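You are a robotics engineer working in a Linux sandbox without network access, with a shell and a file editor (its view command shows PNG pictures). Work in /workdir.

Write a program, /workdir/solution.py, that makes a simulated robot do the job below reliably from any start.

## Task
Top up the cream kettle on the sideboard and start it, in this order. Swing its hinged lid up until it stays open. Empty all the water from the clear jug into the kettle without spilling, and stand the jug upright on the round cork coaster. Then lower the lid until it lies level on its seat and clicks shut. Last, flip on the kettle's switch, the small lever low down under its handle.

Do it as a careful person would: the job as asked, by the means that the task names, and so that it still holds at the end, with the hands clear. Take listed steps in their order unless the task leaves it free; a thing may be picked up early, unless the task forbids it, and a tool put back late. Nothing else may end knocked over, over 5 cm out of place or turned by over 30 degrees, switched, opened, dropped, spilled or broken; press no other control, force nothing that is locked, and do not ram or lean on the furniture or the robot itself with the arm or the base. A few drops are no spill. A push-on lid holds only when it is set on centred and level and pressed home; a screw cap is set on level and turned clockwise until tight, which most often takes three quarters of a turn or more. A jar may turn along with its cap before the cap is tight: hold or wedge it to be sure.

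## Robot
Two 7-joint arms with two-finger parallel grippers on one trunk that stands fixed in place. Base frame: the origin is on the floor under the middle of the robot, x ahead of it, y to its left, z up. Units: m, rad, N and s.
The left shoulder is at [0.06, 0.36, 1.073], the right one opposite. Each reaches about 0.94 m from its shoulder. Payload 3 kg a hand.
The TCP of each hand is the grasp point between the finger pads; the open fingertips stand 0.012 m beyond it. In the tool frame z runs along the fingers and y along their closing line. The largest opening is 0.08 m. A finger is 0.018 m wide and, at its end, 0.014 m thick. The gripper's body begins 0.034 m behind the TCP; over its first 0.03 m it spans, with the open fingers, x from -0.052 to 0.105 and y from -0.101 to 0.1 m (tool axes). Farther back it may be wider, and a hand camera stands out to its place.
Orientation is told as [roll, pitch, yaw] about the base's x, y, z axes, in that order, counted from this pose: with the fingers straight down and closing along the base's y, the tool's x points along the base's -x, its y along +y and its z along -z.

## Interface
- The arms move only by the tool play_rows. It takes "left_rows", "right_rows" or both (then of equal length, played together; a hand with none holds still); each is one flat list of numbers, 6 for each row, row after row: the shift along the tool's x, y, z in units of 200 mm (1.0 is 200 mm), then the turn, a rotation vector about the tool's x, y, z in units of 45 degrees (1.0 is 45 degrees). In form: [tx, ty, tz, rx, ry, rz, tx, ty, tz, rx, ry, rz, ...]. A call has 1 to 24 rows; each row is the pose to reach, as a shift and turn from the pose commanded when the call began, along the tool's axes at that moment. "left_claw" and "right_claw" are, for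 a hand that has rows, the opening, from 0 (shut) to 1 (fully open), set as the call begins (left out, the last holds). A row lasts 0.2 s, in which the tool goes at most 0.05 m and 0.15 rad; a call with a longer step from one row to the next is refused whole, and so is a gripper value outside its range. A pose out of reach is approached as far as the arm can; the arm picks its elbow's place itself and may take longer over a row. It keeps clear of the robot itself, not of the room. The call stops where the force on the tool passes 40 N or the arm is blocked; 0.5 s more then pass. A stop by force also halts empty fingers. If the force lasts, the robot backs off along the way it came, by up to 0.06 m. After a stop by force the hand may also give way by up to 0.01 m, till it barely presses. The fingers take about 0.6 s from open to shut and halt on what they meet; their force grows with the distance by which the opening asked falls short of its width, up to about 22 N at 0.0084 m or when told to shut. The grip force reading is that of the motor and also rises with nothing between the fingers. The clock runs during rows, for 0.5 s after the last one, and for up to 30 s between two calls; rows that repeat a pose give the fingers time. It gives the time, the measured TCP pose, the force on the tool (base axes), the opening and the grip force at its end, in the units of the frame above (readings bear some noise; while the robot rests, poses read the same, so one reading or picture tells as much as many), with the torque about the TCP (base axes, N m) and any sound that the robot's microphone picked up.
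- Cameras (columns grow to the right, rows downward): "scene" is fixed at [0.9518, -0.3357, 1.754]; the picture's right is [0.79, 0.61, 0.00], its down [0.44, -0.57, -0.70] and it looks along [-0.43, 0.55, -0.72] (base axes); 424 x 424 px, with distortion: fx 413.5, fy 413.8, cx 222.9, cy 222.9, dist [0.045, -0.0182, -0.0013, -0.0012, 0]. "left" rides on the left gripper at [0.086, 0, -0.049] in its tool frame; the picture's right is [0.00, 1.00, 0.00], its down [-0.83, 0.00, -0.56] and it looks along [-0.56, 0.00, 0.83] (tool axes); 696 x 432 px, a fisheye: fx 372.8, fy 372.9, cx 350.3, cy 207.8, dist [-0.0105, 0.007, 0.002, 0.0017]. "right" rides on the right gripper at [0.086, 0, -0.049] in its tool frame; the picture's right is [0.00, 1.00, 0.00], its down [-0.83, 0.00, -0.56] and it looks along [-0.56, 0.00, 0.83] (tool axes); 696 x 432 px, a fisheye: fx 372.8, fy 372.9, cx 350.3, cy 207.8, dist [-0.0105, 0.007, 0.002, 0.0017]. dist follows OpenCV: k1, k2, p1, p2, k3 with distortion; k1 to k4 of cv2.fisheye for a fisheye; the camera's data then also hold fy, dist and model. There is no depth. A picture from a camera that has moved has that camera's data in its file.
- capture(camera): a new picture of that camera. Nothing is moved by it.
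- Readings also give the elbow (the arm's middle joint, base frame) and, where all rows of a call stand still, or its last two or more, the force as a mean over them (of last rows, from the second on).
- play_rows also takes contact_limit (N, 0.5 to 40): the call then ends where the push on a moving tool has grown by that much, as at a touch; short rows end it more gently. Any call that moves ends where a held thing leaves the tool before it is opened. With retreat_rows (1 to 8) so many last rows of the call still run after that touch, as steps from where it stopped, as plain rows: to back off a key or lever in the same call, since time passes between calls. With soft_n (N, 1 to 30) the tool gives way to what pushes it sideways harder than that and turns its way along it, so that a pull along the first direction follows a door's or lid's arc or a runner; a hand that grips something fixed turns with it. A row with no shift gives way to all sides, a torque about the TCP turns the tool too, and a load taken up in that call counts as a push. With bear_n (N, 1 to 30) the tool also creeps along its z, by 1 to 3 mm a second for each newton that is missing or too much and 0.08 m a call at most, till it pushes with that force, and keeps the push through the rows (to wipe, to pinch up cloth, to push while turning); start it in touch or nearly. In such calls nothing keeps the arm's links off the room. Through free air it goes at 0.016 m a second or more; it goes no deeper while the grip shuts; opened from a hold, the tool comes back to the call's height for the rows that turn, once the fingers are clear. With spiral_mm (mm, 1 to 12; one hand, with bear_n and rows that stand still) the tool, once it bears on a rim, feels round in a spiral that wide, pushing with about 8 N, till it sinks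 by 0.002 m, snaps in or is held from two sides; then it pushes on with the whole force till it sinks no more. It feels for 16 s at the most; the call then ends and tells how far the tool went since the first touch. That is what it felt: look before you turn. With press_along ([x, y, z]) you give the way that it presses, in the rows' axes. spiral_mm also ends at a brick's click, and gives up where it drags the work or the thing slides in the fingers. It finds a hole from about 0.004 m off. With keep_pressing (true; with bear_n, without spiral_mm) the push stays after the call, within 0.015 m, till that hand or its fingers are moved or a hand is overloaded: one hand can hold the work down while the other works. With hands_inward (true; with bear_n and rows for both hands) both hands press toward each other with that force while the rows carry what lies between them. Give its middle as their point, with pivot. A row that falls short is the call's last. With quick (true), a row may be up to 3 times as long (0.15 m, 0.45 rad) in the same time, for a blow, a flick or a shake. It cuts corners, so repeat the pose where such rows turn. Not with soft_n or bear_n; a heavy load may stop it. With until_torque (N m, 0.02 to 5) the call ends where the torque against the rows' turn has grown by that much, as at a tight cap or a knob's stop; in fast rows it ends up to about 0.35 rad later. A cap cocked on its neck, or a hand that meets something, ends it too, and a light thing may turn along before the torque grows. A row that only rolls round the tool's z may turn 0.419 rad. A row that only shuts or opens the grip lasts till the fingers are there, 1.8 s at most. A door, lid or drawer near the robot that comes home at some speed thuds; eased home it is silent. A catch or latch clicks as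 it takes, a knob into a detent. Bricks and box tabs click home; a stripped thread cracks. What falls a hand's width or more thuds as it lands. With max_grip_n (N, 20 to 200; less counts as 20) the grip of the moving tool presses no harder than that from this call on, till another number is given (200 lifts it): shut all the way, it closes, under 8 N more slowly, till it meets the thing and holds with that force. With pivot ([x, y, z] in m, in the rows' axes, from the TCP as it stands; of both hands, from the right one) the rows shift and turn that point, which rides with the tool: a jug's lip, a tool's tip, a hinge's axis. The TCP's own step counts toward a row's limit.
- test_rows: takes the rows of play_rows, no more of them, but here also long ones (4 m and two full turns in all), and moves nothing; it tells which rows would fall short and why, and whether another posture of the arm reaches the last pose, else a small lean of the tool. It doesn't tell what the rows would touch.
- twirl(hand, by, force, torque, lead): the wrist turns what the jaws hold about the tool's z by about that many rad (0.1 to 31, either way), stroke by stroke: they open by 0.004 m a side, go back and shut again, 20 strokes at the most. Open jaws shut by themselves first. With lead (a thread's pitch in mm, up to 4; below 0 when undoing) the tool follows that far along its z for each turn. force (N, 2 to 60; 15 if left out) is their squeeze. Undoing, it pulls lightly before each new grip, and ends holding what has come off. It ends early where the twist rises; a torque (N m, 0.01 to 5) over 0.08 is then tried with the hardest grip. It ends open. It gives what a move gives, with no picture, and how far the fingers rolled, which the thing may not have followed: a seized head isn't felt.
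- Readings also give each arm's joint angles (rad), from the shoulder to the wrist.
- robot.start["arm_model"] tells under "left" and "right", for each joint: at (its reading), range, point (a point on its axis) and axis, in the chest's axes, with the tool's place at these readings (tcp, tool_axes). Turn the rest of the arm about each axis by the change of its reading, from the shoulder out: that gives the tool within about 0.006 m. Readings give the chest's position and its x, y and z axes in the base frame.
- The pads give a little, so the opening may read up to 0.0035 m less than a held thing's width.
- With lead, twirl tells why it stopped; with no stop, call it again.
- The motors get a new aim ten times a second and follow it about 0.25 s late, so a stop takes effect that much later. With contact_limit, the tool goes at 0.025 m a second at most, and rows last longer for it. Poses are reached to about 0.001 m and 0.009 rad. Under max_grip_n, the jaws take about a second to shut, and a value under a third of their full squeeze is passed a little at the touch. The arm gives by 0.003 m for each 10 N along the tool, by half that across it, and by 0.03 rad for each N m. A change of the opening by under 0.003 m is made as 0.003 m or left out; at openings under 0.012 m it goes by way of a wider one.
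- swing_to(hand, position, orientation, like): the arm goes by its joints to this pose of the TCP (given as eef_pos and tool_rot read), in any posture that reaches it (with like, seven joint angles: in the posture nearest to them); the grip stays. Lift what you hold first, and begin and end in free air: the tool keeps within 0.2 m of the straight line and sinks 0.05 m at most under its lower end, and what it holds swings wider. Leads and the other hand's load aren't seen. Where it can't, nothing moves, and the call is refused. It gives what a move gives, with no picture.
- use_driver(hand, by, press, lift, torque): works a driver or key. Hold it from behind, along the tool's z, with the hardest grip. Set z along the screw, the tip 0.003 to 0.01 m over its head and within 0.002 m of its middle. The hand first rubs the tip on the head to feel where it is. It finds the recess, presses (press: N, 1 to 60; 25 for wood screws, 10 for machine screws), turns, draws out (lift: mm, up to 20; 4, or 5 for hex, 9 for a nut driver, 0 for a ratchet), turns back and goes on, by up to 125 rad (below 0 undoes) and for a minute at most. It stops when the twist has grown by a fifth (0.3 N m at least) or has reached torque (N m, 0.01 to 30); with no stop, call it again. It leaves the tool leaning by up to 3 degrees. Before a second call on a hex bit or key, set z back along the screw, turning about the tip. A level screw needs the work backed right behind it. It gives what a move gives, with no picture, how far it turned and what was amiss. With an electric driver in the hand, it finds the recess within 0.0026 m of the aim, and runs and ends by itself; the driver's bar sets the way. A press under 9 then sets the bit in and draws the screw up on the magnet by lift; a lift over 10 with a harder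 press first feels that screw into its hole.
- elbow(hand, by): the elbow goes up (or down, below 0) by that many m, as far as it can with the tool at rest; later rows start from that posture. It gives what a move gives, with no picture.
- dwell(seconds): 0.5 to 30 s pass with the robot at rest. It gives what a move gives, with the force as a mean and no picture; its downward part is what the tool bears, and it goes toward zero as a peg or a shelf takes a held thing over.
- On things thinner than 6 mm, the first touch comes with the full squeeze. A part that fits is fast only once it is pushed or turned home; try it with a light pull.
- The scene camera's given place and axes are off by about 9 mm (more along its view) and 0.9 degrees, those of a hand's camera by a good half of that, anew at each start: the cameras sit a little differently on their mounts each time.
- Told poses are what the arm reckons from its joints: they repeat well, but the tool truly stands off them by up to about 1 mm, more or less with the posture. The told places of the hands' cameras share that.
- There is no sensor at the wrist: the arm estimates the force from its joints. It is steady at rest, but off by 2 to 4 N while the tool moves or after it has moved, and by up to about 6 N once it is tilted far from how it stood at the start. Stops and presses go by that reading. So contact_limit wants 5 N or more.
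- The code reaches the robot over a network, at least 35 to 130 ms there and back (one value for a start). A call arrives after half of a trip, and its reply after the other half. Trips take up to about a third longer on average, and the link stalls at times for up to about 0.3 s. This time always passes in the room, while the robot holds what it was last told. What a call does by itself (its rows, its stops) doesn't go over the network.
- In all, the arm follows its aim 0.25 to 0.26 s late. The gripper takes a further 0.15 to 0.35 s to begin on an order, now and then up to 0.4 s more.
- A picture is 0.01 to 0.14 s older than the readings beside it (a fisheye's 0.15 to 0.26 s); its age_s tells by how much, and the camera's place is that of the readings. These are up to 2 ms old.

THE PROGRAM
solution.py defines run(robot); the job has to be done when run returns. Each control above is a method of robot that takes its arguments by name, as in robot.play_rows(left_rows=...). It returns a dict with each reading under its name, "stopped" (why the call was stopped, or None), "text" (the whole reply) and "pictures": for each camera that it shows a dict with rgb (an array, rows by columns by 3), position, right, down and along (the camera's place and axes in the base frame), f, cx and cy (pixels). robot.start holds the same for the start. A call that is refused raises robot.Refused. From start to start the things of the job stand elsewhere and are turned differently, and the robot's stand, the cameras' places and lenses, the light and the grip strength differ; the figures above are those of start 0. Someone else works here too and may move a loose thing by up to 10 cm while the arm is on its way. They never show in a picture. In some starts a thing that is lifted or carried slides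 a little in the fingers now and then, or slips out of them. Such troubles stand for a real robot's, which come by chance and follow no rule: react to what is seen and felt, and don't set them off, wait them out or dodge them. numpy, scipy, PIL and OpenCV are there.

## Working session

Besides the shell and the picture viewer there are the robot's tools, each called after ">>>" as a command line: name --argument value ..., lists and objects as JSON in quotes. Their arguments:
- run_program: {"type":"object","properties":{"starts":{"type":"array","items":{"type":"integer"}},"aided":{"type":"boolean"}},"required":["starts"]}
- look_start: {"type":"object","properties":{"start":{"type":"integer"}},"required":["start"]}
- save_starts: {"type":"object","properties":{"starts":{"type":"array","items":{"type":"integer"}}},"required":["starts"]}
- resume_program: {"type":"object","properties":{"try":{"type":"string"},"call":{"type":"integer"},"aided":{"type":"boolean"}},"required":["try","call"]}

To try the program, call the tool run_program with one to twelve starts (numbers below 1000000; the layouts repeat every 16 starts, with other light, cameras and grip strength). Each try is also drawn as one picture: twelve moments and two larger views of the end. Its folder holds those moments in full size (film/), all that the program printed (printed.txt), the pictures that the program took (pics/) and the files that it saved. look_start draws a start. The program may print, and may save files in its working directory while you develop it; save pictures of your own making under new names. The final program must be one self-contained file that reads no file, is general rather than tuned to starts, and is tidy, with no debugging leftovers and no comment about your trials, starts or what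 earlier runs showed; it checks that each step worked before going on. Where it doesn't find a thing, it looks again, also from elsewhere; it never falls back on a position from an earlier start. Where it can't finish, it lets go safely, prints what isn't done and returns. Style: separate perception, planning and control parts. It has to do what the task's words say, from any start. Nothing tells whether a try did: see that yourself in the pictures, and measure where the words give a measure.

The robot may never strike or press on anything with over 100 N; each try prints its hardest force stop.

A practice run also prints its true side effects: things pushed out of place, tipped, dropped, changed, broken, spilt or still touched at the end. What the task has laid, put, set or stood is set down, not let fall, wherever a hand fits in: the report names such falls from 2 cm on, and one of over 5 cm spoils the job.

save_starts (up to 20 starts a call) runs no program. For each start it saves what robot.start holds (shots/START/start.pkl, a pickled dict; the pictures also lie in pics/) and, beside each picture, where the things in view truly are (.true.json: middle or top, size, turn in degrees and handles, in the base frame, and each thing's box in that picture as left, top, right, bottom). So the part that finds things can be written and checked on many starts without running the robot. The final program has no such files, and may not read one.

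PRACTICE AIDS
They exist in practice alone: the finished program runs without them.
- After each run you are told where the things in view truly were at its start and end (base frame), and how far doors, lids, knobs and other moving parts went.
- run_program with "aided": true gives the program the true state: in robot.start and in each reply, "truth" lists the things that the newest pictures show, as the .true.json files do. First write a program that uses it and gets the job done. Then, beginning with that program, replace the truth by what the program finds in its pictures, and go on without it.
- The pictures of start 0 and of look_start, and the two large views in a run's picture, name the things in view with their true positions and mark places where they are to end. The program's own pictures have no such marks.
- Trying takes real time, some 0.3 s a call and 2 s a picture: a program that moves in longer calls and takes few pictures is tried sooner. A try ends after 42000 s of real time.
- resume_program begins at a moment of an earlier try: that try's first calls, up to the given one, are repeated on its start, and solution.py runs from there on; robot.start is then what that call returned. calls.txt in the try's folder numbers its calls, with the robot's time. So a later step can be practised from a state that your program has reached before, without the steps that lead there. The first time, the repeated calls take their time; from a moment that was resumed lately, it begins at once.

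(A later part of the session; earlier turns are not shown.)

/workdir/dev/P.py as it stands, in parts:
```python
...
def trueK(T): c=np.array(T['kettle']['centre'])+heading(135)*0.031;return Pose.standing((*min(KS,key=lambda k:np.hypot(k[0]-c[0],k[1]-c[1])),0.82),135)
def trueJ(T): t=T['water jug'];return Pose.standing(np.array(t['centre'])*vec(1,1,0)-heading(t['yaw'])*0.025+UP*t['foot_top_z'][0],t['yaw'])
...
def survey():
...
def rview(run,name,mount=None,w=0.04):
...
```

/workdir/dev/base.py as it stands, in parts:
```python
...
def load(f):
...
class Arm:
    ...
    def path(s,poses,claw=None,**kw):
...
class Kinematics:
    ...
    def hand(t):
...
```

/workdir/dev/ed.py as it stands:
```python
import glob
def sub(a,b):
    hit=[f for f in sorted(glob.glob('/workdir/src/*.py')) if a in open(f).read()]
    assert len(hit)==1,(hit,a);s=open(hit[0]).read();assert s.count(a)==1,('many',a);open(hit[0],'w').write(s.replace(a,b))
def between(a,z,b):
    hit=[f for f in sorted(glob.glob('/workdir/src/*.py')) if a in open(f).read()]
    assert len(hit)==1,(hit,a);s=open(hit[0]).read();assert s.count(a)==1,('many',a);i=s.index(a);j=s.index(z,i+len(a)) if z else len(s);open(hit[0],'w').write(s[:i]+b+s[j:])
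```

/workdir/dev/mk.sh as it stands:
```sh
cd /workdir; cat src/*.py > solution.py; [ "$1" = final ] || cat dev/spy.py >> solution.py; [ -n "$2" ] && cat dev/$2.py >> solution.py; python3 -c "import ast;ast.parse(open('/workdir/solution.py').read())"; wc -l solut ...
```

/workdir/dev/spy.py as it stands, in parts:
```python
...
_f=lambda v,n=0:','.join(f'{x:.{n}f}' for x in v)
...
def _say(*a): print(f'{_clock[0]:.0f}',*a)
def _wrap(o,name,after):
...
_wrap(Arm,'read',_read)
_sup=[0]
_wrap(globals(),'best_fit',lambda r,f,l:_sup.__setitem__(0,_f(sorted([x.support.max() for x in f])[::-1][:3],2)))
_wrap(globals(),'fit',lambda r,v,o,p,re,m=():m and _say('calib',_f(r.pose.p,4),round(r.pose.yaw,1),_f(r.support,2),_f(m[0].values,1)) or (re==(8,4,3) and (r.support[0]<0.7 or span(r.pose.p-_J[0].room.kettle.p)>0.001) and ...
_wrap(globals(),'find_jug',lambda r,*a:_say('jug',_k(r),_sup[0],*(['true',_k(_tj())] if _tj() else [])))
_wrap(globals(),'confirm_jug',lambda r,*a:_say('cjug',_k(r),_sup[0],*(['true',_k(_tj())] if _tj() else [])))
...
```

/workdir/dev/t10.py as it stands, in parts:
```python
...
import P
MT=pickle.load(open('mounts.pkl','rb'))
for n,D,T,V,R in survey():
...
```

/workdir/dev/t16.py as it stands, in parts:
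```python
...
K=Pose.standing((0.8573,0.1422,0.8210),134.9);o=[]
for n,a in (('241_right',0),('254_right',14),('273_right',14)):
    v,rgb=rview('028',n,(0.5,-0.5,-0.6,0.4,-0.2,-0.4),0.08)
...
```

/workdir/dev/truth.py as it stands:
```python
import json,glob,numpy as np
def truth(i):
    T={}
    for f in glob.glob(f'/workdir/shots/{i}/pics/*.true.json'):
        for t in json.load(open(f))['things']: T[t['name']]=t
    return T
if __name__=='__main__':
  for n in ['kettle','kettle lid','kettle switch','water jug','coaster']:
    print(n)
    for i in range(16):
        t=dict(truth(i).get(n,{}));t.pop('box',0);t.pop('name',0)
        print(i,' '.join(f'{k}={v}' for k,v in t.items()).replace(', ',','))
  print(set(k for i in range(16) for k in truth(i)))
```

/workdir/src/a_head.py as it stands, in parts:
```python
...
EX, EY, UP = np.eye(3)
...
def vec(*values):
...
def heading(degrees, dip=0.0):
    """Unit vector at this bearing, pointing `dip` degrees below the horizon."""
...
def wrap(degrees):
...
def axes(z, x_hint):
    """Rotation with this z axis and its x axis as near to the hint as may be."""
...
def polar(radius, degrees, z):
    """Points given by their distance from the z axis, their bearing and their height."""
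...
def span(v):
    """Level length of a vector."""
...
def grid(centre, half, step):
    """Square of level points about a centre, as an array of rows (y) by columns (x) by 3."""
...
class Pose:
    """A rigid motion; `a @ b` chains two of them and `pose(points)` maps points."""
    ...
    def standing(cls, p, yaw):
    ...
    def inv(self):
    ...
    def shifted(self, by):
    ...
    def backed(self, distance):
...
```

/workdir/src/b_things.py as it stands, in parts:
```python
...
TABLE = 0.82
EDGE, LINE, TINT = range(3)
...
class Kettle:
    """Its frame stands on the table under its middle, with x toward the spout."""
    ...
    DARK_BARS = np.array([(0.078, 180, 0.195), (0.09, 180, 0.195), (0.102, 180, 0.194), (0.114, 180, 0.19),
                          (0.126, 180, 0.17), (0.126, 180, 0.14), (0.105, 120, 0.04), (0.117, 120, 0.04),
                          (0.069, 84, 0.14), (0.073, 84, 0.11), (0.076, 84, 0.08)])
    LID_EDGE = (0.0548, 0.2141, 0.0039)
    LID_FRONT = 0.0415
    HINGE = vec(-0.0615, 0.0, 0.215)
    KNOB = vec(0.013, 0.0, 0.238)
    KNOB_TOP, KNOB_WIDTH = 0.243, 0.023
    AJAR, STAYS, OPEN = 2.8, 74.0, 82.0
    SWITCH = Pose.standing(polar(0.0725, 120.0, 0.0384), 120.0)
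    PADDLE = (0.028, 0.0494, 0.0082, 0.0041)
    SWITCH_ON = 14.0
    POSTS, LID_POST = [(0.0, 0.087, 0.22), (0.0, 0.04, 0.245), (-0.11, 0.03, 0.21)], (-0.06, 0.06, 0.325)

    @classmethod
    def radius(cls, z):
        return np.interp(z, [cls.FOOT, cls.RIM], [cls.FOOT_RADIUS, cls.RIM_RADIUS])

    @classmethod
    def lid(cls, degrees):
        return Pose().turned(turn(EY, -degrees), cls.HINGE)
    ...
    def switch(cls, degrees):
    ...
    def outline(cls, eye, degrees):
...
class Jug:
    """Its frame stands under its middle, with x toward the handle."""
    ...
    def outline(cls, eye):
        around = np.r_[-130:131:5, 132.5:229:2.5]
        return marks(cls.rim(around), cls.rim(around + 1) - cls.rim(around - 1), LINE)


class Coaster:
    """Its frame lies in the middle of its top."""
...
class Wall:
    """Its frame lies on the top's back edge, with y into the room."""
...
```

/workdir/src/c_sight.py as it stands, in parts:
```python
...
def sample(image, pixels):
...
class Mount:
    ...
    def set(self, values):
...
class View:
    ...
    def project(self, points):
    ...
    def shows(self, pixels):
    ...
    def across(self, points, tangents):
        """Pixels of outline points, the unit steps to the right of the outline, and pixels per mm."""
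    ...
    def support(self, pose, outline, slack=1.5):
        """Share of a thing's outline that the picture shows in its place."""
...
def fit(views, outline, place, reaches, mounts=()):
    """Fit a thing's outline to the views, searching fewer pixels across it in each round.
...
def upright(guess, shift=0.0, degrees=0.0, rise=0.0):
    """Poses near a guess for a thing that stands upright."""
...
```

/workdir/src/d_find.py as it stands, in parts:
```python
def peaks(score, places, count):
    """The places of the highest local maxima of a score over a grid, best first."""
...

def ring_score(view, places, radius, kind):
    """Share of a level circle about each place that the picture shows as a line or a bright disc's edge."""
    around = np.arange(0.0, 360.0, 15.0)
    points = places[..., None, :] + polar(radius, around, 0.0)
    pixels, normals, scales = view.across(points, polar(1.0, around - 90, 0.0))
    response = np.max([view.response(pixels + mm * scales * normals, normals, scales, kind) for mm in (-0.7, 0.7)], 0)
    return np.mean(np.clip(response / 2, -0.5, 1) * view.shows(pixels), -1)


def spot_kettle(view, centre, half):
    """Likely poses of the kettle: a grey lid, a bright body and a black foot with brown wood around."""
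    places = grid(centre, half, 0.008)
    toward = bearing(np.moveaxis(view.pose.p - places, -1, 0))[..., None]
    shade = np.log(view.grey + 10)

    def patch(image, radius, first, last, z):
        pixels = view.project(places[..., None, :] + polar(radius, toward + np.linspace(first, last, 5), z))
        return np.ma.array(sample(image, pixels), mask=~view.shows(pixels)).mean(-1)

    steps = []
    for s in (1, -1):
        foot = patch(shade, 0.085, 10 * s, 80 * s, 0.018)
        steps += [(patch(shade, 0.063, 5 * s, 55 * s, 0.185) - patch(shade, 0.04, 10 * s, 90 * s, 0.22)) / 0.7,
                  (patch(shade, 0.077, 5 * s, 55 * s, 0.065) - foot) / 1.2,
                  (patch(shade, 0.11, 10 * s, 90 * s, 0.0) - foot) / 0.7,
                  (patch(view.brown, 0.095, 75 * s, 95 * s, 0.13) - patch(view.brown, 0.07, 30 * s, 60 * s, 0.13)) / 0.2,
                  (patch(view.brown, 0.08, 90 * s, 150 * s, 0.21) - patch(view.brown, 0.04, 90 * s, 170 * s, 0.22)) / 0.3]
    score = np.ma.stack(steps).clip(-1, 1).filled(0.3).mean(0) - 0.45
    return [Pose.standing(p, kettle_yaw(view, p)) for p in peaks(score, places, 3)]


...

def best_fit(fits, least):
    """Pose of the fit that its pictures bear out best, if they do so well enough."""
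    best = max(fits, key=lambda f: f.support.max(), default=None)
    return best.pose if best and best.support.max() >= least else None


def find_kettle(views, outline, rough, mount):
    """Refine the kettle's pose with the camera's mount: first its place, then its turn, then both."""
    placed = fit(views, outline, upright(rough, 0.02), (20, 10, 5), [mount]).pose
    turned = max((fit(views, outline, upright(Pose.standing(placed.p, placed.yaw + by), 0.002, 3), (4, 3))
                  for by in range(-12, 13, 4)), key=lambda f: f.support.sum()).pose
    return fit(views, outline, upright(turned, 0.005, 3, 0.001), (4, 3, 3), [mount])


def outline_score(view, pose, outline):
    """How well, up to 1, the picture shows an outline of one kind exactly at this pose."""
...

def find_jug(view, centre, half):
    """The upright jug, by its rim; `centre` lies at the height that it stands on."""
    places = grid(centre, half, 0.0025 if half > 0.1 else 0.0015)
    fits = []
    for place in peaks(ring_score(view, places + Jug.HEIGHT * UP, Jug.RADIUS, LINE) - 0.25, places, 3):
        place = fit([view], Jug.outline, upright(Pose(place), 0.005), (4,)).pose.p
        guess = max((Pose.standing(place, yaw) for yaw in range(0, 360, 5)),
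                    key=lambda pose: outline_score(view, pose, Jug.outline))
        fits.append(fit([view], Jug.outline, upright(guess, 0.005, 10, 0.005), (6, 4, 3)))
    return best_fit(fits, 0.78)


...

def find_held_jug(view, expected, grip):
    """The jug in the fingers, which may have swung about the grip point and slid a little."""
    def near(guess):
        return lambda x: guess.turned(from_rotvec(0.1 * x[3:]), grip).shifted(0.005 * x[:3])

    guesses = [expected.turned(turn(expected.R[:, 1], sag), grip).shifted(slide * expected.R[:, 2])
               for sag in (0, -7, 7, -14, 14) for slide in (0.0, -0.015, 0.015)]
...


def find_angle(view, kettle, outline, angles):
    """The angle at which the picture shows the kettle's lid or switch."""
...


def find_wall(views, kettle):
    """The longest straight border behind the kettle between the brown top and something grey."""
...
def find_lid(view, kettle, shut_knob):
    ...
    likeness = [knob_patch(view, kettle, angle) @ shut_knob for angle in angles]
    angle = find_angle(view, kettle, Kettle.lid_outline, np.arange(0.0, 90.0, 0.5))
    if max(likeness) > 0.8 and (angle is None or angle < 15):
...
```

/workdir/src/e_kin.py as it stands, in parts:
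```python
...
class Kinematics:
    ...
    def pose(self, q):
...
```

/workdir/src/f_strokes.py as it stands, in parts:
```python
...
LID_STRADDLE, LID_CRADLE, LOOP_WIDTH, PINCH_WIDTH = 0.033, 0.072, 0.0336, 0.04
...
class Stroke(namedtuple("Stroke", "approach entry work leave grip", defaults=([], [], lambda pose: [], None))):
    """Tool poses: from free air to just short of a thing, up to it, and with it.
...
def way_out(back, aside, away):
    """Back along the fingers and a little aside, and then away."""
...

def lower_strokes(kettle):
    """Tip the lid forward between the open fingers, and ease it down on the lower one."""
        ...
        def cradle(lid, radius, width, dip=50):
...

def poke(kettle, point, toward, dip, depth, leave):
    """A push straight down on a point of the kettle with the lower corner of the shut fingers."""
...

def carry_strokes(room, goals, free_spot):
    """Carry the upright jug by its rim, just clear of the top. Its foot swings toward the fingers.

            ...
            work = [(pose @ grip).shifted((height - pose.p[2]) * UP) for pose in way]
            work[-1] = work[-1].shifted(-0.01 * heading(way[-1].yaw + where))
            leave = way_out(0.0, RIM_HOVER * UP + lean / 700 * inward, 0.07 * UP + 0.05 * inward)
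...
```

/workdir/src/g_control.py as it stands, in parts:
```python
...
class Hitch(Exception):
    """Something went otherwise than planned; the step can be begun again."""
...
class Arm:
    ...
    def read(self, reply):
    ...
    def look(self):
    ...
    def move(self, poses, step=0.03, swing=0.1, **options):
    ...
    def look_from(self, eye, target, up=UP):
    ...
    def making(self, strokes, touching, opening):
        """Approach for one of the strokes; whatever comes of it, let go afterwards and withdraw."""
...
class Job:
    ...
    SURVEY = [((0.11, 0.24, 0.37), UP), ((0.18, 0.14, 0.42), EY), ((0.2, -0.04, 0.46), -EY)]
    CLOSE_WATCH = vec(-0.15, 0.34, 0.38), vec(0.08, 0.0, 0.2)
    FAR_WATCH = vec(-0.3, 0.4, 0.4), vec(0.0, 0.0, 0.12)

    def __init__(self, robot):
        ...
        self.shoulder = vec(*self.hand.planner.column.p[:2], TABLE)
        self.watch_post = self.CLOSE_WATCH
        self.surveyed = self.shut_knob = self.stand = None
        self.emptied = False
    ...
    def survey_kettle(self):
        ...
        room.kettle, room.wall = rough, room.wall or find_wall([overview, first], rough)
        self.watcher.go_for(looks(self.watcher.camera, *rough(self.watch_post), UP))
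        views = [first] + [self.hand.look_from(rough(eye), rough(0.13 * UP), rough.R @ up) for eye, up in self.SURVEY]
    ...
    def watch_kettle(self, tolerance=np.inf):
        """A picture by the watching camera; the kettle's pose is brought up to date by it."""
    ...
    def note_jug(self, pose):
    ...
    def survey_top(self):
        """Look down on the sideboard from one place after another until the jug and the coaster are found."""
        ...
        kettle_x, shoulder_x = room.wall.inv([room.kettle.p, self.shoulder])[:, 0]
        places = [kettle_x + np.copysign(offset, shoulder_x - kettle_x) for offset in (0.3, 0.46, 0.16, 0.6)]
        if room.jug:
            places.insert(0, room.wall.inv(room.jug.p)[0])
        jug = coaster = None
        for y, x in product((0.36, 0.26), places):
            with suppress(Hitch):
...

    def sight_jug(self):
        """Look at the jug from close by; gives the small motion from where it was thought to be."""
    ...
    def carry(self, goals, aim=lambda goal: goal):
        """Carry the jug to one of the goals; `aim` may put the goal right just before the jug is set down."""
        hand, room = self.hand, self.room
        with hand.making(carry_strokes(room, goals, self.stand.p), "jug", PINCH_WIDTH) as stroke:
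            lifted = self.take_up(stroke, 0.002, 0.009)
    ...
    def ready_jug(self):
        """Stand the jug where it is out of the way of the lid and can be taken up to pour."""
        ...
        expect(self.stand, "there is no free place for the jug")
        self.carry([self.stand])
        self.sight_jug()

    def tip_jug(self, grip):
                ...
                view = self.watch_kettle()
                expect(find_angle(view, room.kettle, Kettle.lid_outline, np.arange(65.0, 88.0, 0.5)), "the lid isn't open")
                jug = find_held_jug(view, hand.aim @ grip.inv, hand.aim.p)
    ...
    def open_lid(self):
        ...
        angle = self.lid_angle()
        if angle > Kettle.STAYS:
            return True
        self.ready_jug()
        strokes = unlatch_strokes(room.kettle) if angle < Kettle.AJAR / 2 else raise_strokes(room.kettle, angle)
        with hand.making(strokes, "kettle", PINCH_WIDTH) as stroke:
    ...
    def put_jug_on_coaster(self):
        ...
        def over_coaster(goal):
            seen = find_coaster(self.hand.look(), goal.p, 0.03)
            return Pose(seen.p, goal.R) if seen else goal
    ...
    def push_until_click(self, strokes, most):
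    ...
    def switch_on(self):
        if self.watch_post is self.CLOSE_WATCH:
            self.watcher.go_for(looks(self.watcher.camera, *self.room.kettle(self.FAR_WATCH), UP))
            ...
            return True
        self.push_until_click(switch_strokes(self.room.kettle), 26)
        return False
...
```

View /workdir/dev/a.png

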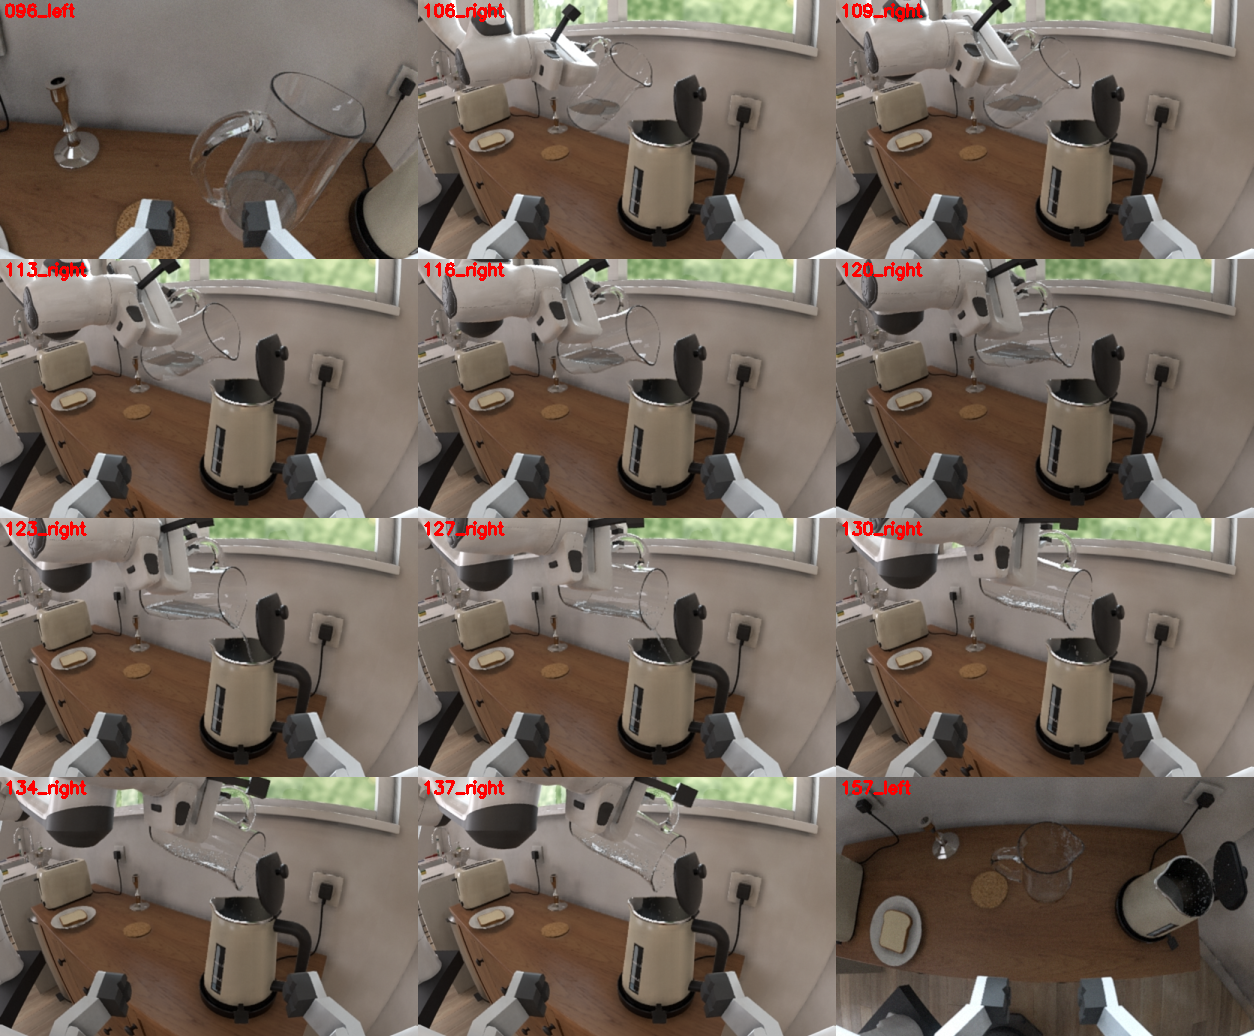

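```bash
cd /workdir/dev && cat > /tmp/e.py <<'EOF'
import sys;sys.path.insert(0,'/workdir/dev')
from ed import *
between('def ring_score(view','def spot_kettle','''def ring_score(view, places, radius, kind):
    """Share of a level circle about each place that the picture shows as a line or a bright disc's edge."""
    around = np.arange(0.0, 360.0, 15.0)
    points = places[..., None, :] + polar(radius, around, 0.0)
    pixels, normals, scales = view.across(points, polar(1.0, around - 90, 0.0))
    response = np.max([view.response(pixels + mm * scales * normals, normals, scales, kind) for mm in (-0.7, 0.7)], 0)
    return np.mean(np.clip(response / 2, -0.5, 1) * view.shows(pixels), -1)


''')
between('def best_fit(','def find_kettle','''def best_fit(fits, least):
    """Pose of the fit that its pictures bear out best, if they do so well enough."""
    best = max(fits, key=lambda f: f.support.mean(), default=None)
    return best.pose if best and best.support.mean() >= least else None


''')
between('def find_jug(','def find_held_jug','''def ring_places(views, places, radius, kind):
    """The likeliest middles of a level circle, a few from each picture."""
    return [place for view in views for place in peaks(ring_score(view, places, radius, kind) - 0.25, places, 3)]


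def find_jug(views, centre, half):
    """The upright jug, by its rim; `centre` lies at the height that it stands on."""
    fits = []
    for middle in ring_places(views, grid(centre + Jug.HEIGHT * UP, half, 0.0025), Jug.RADIUS, LINE):
        place = fit(views, Jug.outline, upright(Pose(middle - Jug.HEIGHT * UP), 0.005, 0, 0.003), (6, 4)).pose.p
        if abs(place[2] - centre[2]) < 0.012:
            guess = max((Pose.standing(place, yaw) for yaw in range(0, 360, 5)),
                        key=lambda pose: sum(outline_score(view, pose, Jug.outline) for view in views))
            fits.append(fit(views, Jug.outline, upright(guess, 0.005, 10, 0.003), (4, 3)))
    return best_fit(fits, 0.7)


def confirm_jug(view, thought):
    """The upright jug near the pose that it is thought to have."""
    guesses = [Pose.standing(place, thought.yaw) for place in grid(thought.p, 0.007, 0.007).reshape(-1, 3)]
    return best_fit([fit([view], Jug.outline, upright(guess, 0.005, 5, 0.003), (14, 8, 4, 3)) for guess in guesses], 0.75)


def find_coaster(views, centre, half):
    """A disc of the coaster's size that is brighter than the wood and nearly as brown."""
    def brown(place, radius):
        ring = place + polar(radius, np.arange(0, 360, 15), 0.0)
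        return np.median([sample(view.brown, view.project(ring)) for view in views])

    places = grid(vec(centre[0], centre[1], TABLE + Coaster.HEIGHT), half, 0.003)
    return best_fit([fit(views, Coaster.outline, upright(Pose(place), 0.005), (4, 3))
                     for place in ring_places(views, places, Coaster.RADIUS, EDGE)
                     if brown(place, 0.035) > brown(place, 0.06) - 0.14], 0.5)


''')
sub("np.r_[-130:131:5, 132.5:229:2.5]","np.arange(0.0, 360.0, 4.0)")
between('def find_angle(','def find_wall','''def find_raised_lid(view, kettle, angles):
    """The angle at which the picture shows the lid's outline."""
    scores = [outline_score(view, kettle, partial(Kettle.lid_outline, degrees=angle)) for angle in angles]
    return angles[np.argmax(scores)] if max(scores) > 0.3 else None


def lamp_glow(view, kettle):
    """The brightest spot on the switch, where its lamp sits, measured by the cream wall above it."""
    paddle = Kettle.switch(Kettle.SWITCH_ON)(grid(Kettle.LAMP, 0.008, 0.001))
    wall = polar(Kettle.radius(0.07), np.arange(100, 140, 4), 0.07)
    return sample(view.grey, view.project(kettle(paddle))).max() / np.median(sample(view.grey, view.project(kettle(wall))))


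''')
sub("find_angle(view, kettle, Kettle.lid_outline, np.arange(0.0","find_raised_lid(view, kettle, np.arange(0.0")
sub("find_angle(view, room.kettle, Kettle.lid_outline, np","find_raised_lid(view, room.kettle, np")
sub("    SWITCH_ON = 14.0\n","    SWITCH_ON, LAMP = 14.0, vec(0.033, 0.0, 0.004)\n")
sub("AJAR, STAYS, OPEN = 2.8, 74.0, 82.0","AJAR, WIDE, OPEN = 2.8, 77.5, 82.0")
between('''        jug = coaster = None
''','''    def sight_jug''','''        views, jug = [], None
        for y, x in product((0.36, 0.26), places):
            with suppress(Hitch):
                views.append(self.hand.look_from(*room.wall([(x, y, 0.54), (x, y - 0.08, 0.2)]), -room.wall.R[:, 1]))
                if not room.jug:
                    room.wall = fit(views, Wall.outline, upright(room.wall, 0.03, 5), (30, 12, 4)).pose
                if len(views) > 1:
                    middle = room.wall(vec(room.wall.inv(views[-2].pose.p)[0] / 2 + x / 2, 0.24, Coaster.HEIGHT / 2))
                    jug, coaster = find_jug(views[-2:], middle, 0.24) or jug, find_coaster(views[-2:], middle, 0.27)
                    if jug and coaster:
                        room.coaster = coaster
                        return self.note_jug(jug)
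        raise Hitch("the coaster isn't to be seen" if jug else "the jug isn't to be seen standing")

''')
sub('''(0.3, 0.46, 0.16, 0.6)]
        if room.jug:
            places.insert(0, room.wall.inv(room.jug.p)[0])
''','''(0.27, 0.41, 0.55, 0.34, 0.2)]
''')
between('def lower_strokes','def poke','''def cradle(kettle, side, lid, radius, width, dip=50):
    """Open fingers one above the other, with the tip of the lower one under the lid."""
    lower_tip = Kettle.lid(lid)(vec(Kettle.HINGE[0] + radius, 0, Kettle.RIM))
    R = axes(heading(180, dip), side * EY)
    return kettle @ Pose(lower_tip + heading(180, dip - 90) * width / 2, R).backed(0.012)


def nudge_strokes(kettle, lid):
    """Push the raised lid on to its stop with the shut fingertips."""
    for side in (1, -1):
        poses = [cradle(kettle, side, angle, 0.085, 0.0, 35) for angle in np.linspace(lid - 12, Kettle.OPEN - 1, 8)]
        yield Stroke([poses[0].backed(0.12), poses[0].backed(0.05)], poses[:1], poses[1:], way_out(0.06, 0.0, 0.07 * UP))


def lower_strokes(kettle):
    """Tip the lid forward between the open fingers, and ease it down on the lower one."""
    for side in (1, -1):
        under = partial(cradle, kettle, side)
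        tip = [under(a, np.interp(a, [50, 60, 77], [0.09, 0.082, 0.075]), LID_STRADDLE) for a in np.linspace(77, 50, 13)]
        ease = [under(a, np.interp(a, [7, 14], [0.101, 0.092]), LID_CRADLE, np.interp(a, [14, 37], [45, 50]))
                for a in np.linspace(37, 7, 16)]
        yield Stroke([tip[0].backed(0.12), tip[0].backed(0.06)], tip, ease,
                     way_out(0.06, kettle.R @ vec(0.02, 0, 0), 0.07 * UP))


''')
between('''        if angle > Kettle.STAYS:''','''        self.ready_jug()
        strokes''','''        if angle > Kettle.WIDE:
            return True
        if angle > 45:
            with hand.making(nudge_strokes(room.kettle, angle), "kettle", 0.0) as stroke:
                self.watch_kettle(0.004)
                hand.move(stroke.entry + stroke.work, 0.008)
            return False
''')
between('''        if self.watch_post is self.CLOSE_WATCH:''','''        self.push_until_click(switch''','''        if lamp_glow(self.watch_kettle(), self.room.kettle) > 0.9:
            return True
''')
sub('''    CLOSE_WATCH = vec(-0.15, 0.34, 0.38), vec(0.08, 0.0, 0.2)
    FAR_WATCH = vec(-0.3, 0.4, 0.4), vec(0.0, 0.0, 0.12)
''','''    WATCH_POST = (-0.15, 0.34, 0.38), (0.08, 0.0, 0.2)
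''')
sub("        self.watch_post = self.CLOSE_WATCH\n","")
sub("rough(self.watch_post)","rough(self.WATCH_POST)")
sub('''        self.carry([self.stand])
        self.sight_jug()
''','''        self.carry([self.stand])
        self.survey_top()
''')
sub("def carry_strokes(room, goals, free_spot):","def carry_strokes(room, goals, free_spot, swing):")
sub("work[-1].shifted(-0.01 * heading","work[-1].shifted(-swing * heading")
sub("Its foot swings toward the fingers.","Its foot hangs nearer to the fingers by `swing`.")
sub('''        with hand.making(carry_strokes(room, goals, self.stand.p), "jug", PINCH_WIDTH) as stroke:''','''        strokes = carry_strokes(room, goals, self.stand.p, 0.016 if self.emptied else 0.026)
        with hand.making(strokes, "jug", PINCH_WIDTH) as stroke:''')
EOF
python3 /tmp/e.py; python3 - <<'EOF'
import re
s=open('spy.py').read()
s=re.sub(r"_wrap\(globals\(\),'find_angle'.*\n","_wrap(globals(),'lamp_glow',lambda r,*a:_say('lamp',round(r,2)))\n",s).replace("x.support.max()","x.support.mean()")
s=s.replace("_f(sorted([x.support.mean() for x in f])[::-1][:3],2)","_f(_top(f),2)").replace("_sup=[0]\n","""_sup=[0]
def _top(f):
    f=sorted(f,key=lambda x:-x.support.mean());return [x.support.mean() for x in f[:1]+[y for y in f if span(y.pose.p-f[0].pose.p)>.01][:1]]
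""")
open('spy.py','w').write(s)
EOF
sh mk.sh; cat > t9.py <<'EOF'
from P import *
import P
MT=pickle.load(open('mounts.pkl','rb'))
bf=P.best_fit
def spy(f,l):
    f=sorted(f,key=lambda x:-x.support.mean());P.sup=[round(float(x.support.mean()),2) for x in f[:1]+[y for y in f if span(y.pose.p-f[0].pose.p)>.01][:1]];return bf(f,l)
P.best_fit=spy
K=Pose.standing((0.8573,0.1422,0.8210),134.9)
for n in ('235_right','241_right','254_right'):print(lamp_glow(rview('028',n,(0,-.9,-1.2,0,.3,.3),.08)[0],K))
V={n:rview('028',f'{n}_left',(0.6,-1.2,-1.1,-0.7,-0.9,-0.9))[0] for n in (157,194,197,200,203,207)}
for a,b in ((194,197),(197,200),(197,203),(194,207)):
    j=find_jug([V[a],V[b]],K(vec(.33,0,0)),.24);s=P.sup;c=find_coaster([V[a],V[b]],K(vec(.33,0,0)),.27);print(a,b,j and (K.inv(j.p),j.yaw-135),s,c and K.inv(c.p),P.sup)
for n,D,T,V,R in survey():
    K=trueK(T);J=trueJ(T);V[0].mount.set(MT[n][:6]);o=[];t=time.time()
    j=find_jug(V[5:7],K(vec(.33,0,0)),0.25);o.append(f"{((j.p-J.p)*1e3).round()} {wrap(j.yaw-J.yaw):.0f} {P.sup}" if j else f'None{P.sup}')
    c=find_coaster(V[5:7],K(vec(.35,0,0)),0.28);o.append(f"{span(c.p-T['coaster']['centre'])*1e3:.0f} {P.sup}" if c else f'None{P.sup}')
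    print(n,K.inv(J.p)[:2].round(2),K.inv(T['coaster']['centre'])[:2].round(2),' | '.join(o),round(time.time()-t,1))
EOF
python3 t9.py
```

```text
1471 solution.py
0.24987715
0.31940588
1.8006153
194 197 (array([ 0.41 , -0.052,  0.006]), np.float64(-278.639530261403)) [0.83, 0.72] None [0.46, 0.3]
197 200 (array([ 0.41 , -0.052,  0.006]), np.float64(-279.700476825381)) [0.84, 0.7] None [0.49, 0.28]
197 203 (array([ 0.41 , -0.052,  0.007]), np.float64(-279.9563268951965)) [0.74, 0.62] [ 0.41  -0.048  0.005] [0.55, 0.3]
194 207 (array([ 0.41 , -0.052,  0.005]), np.float64(-279.03540499810333)) [0.81, 0.47] [ 0.412 -0.049  0.005] [0.67, 0.25]
0 [ 0.27 -0.13] [ 0.41 -0.05] [-2. -1.  1.] -0 [1.0, 0.4] | 1 [1.0, 0.25] 2.7
1 [0.24 0.02] [0.42 0.04] [-1.  0.  0.] 0 [0.89, 0.44] | 1 [1.0, 0.29] 2.2
2 [ 0.27 -0.13] [0.2  0.14] [ 0. -0.  1.] -1 [1.0, 0.43] | 1 [0.86, 0.28] 2.2
4 [ 0.23 -0.02] [0.47 0.05] [ 0. -2.  1.] -0 [0.89, 0.44] | 0 [1.0, 0.21] 2.4
5 [0.33 0.1 ] [ 0.5  -0.02] [ 0.  0. -0.] -0 [0.99, 0.37] | 0 [1.0, 0.31] 2.4
7 [0.23 0.1 ] [0.45 0.08] [ 2.  1. -0.] -1 [0.89, 0.43] | 2 [1.0, 0.33] 2.5
8 [0.31 0.04] [0.5  0.07] [ 2. -1.  0.] -1 [0.97, 0.37] | 2 [1.0, 0.24] 2.4
9 [0.25 0.08] [ 0.36 -0.15] [ 2.  1. -1.] -0 [0.85, 0.42] | 1 [1.0, 0.32] 2.4
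12 [ 0.22 -0.14] [0.22 0.11] [0. 1. 0.] 1 [1.0, 0.47] | 1 [1.0, 0.25] 2.5
13 [0.23 0.11] [0.46 0.07] [ 0.  1. -0.] -1 [0.88, 0.46] | 2 [1.0, 0.36] 2.5
14 [0.36 0.04] [ 0.43 -0.14] [-1. -2.  0.] 0 [1.0, 0.4] | 1 [0.99, 0.24] 2.4
15 [0.23 0.01] [0.43 0.01] [1. 1. 0.] 0 [0.94, 0.45] | 2 [1.0, 0.33] 2.3
```

```bash
cd /workdir/dev && cat > /tmp/e.py <<'EOF'
import sys;sys.path.insert(0,'/workdir/dev')
from ed import *
sub('''                    if jug and coaster:
                        room.coaster = coaster
''','''                    covered = jug and room.coaster and span(jug.p - room.coaster.p) < 0.03
                    if jug and (coaster or covered):
                        room.coaster = coaster or room.coaster
''')
sub("find_coaster(self.hand.look(), goal.p, 0.03)","find_coaster([self.hand.look()], goal.p, 0.03)")
EOF
python3 /tmp/e.py; sh mk.sh
```

```text
1472 solution.py
```

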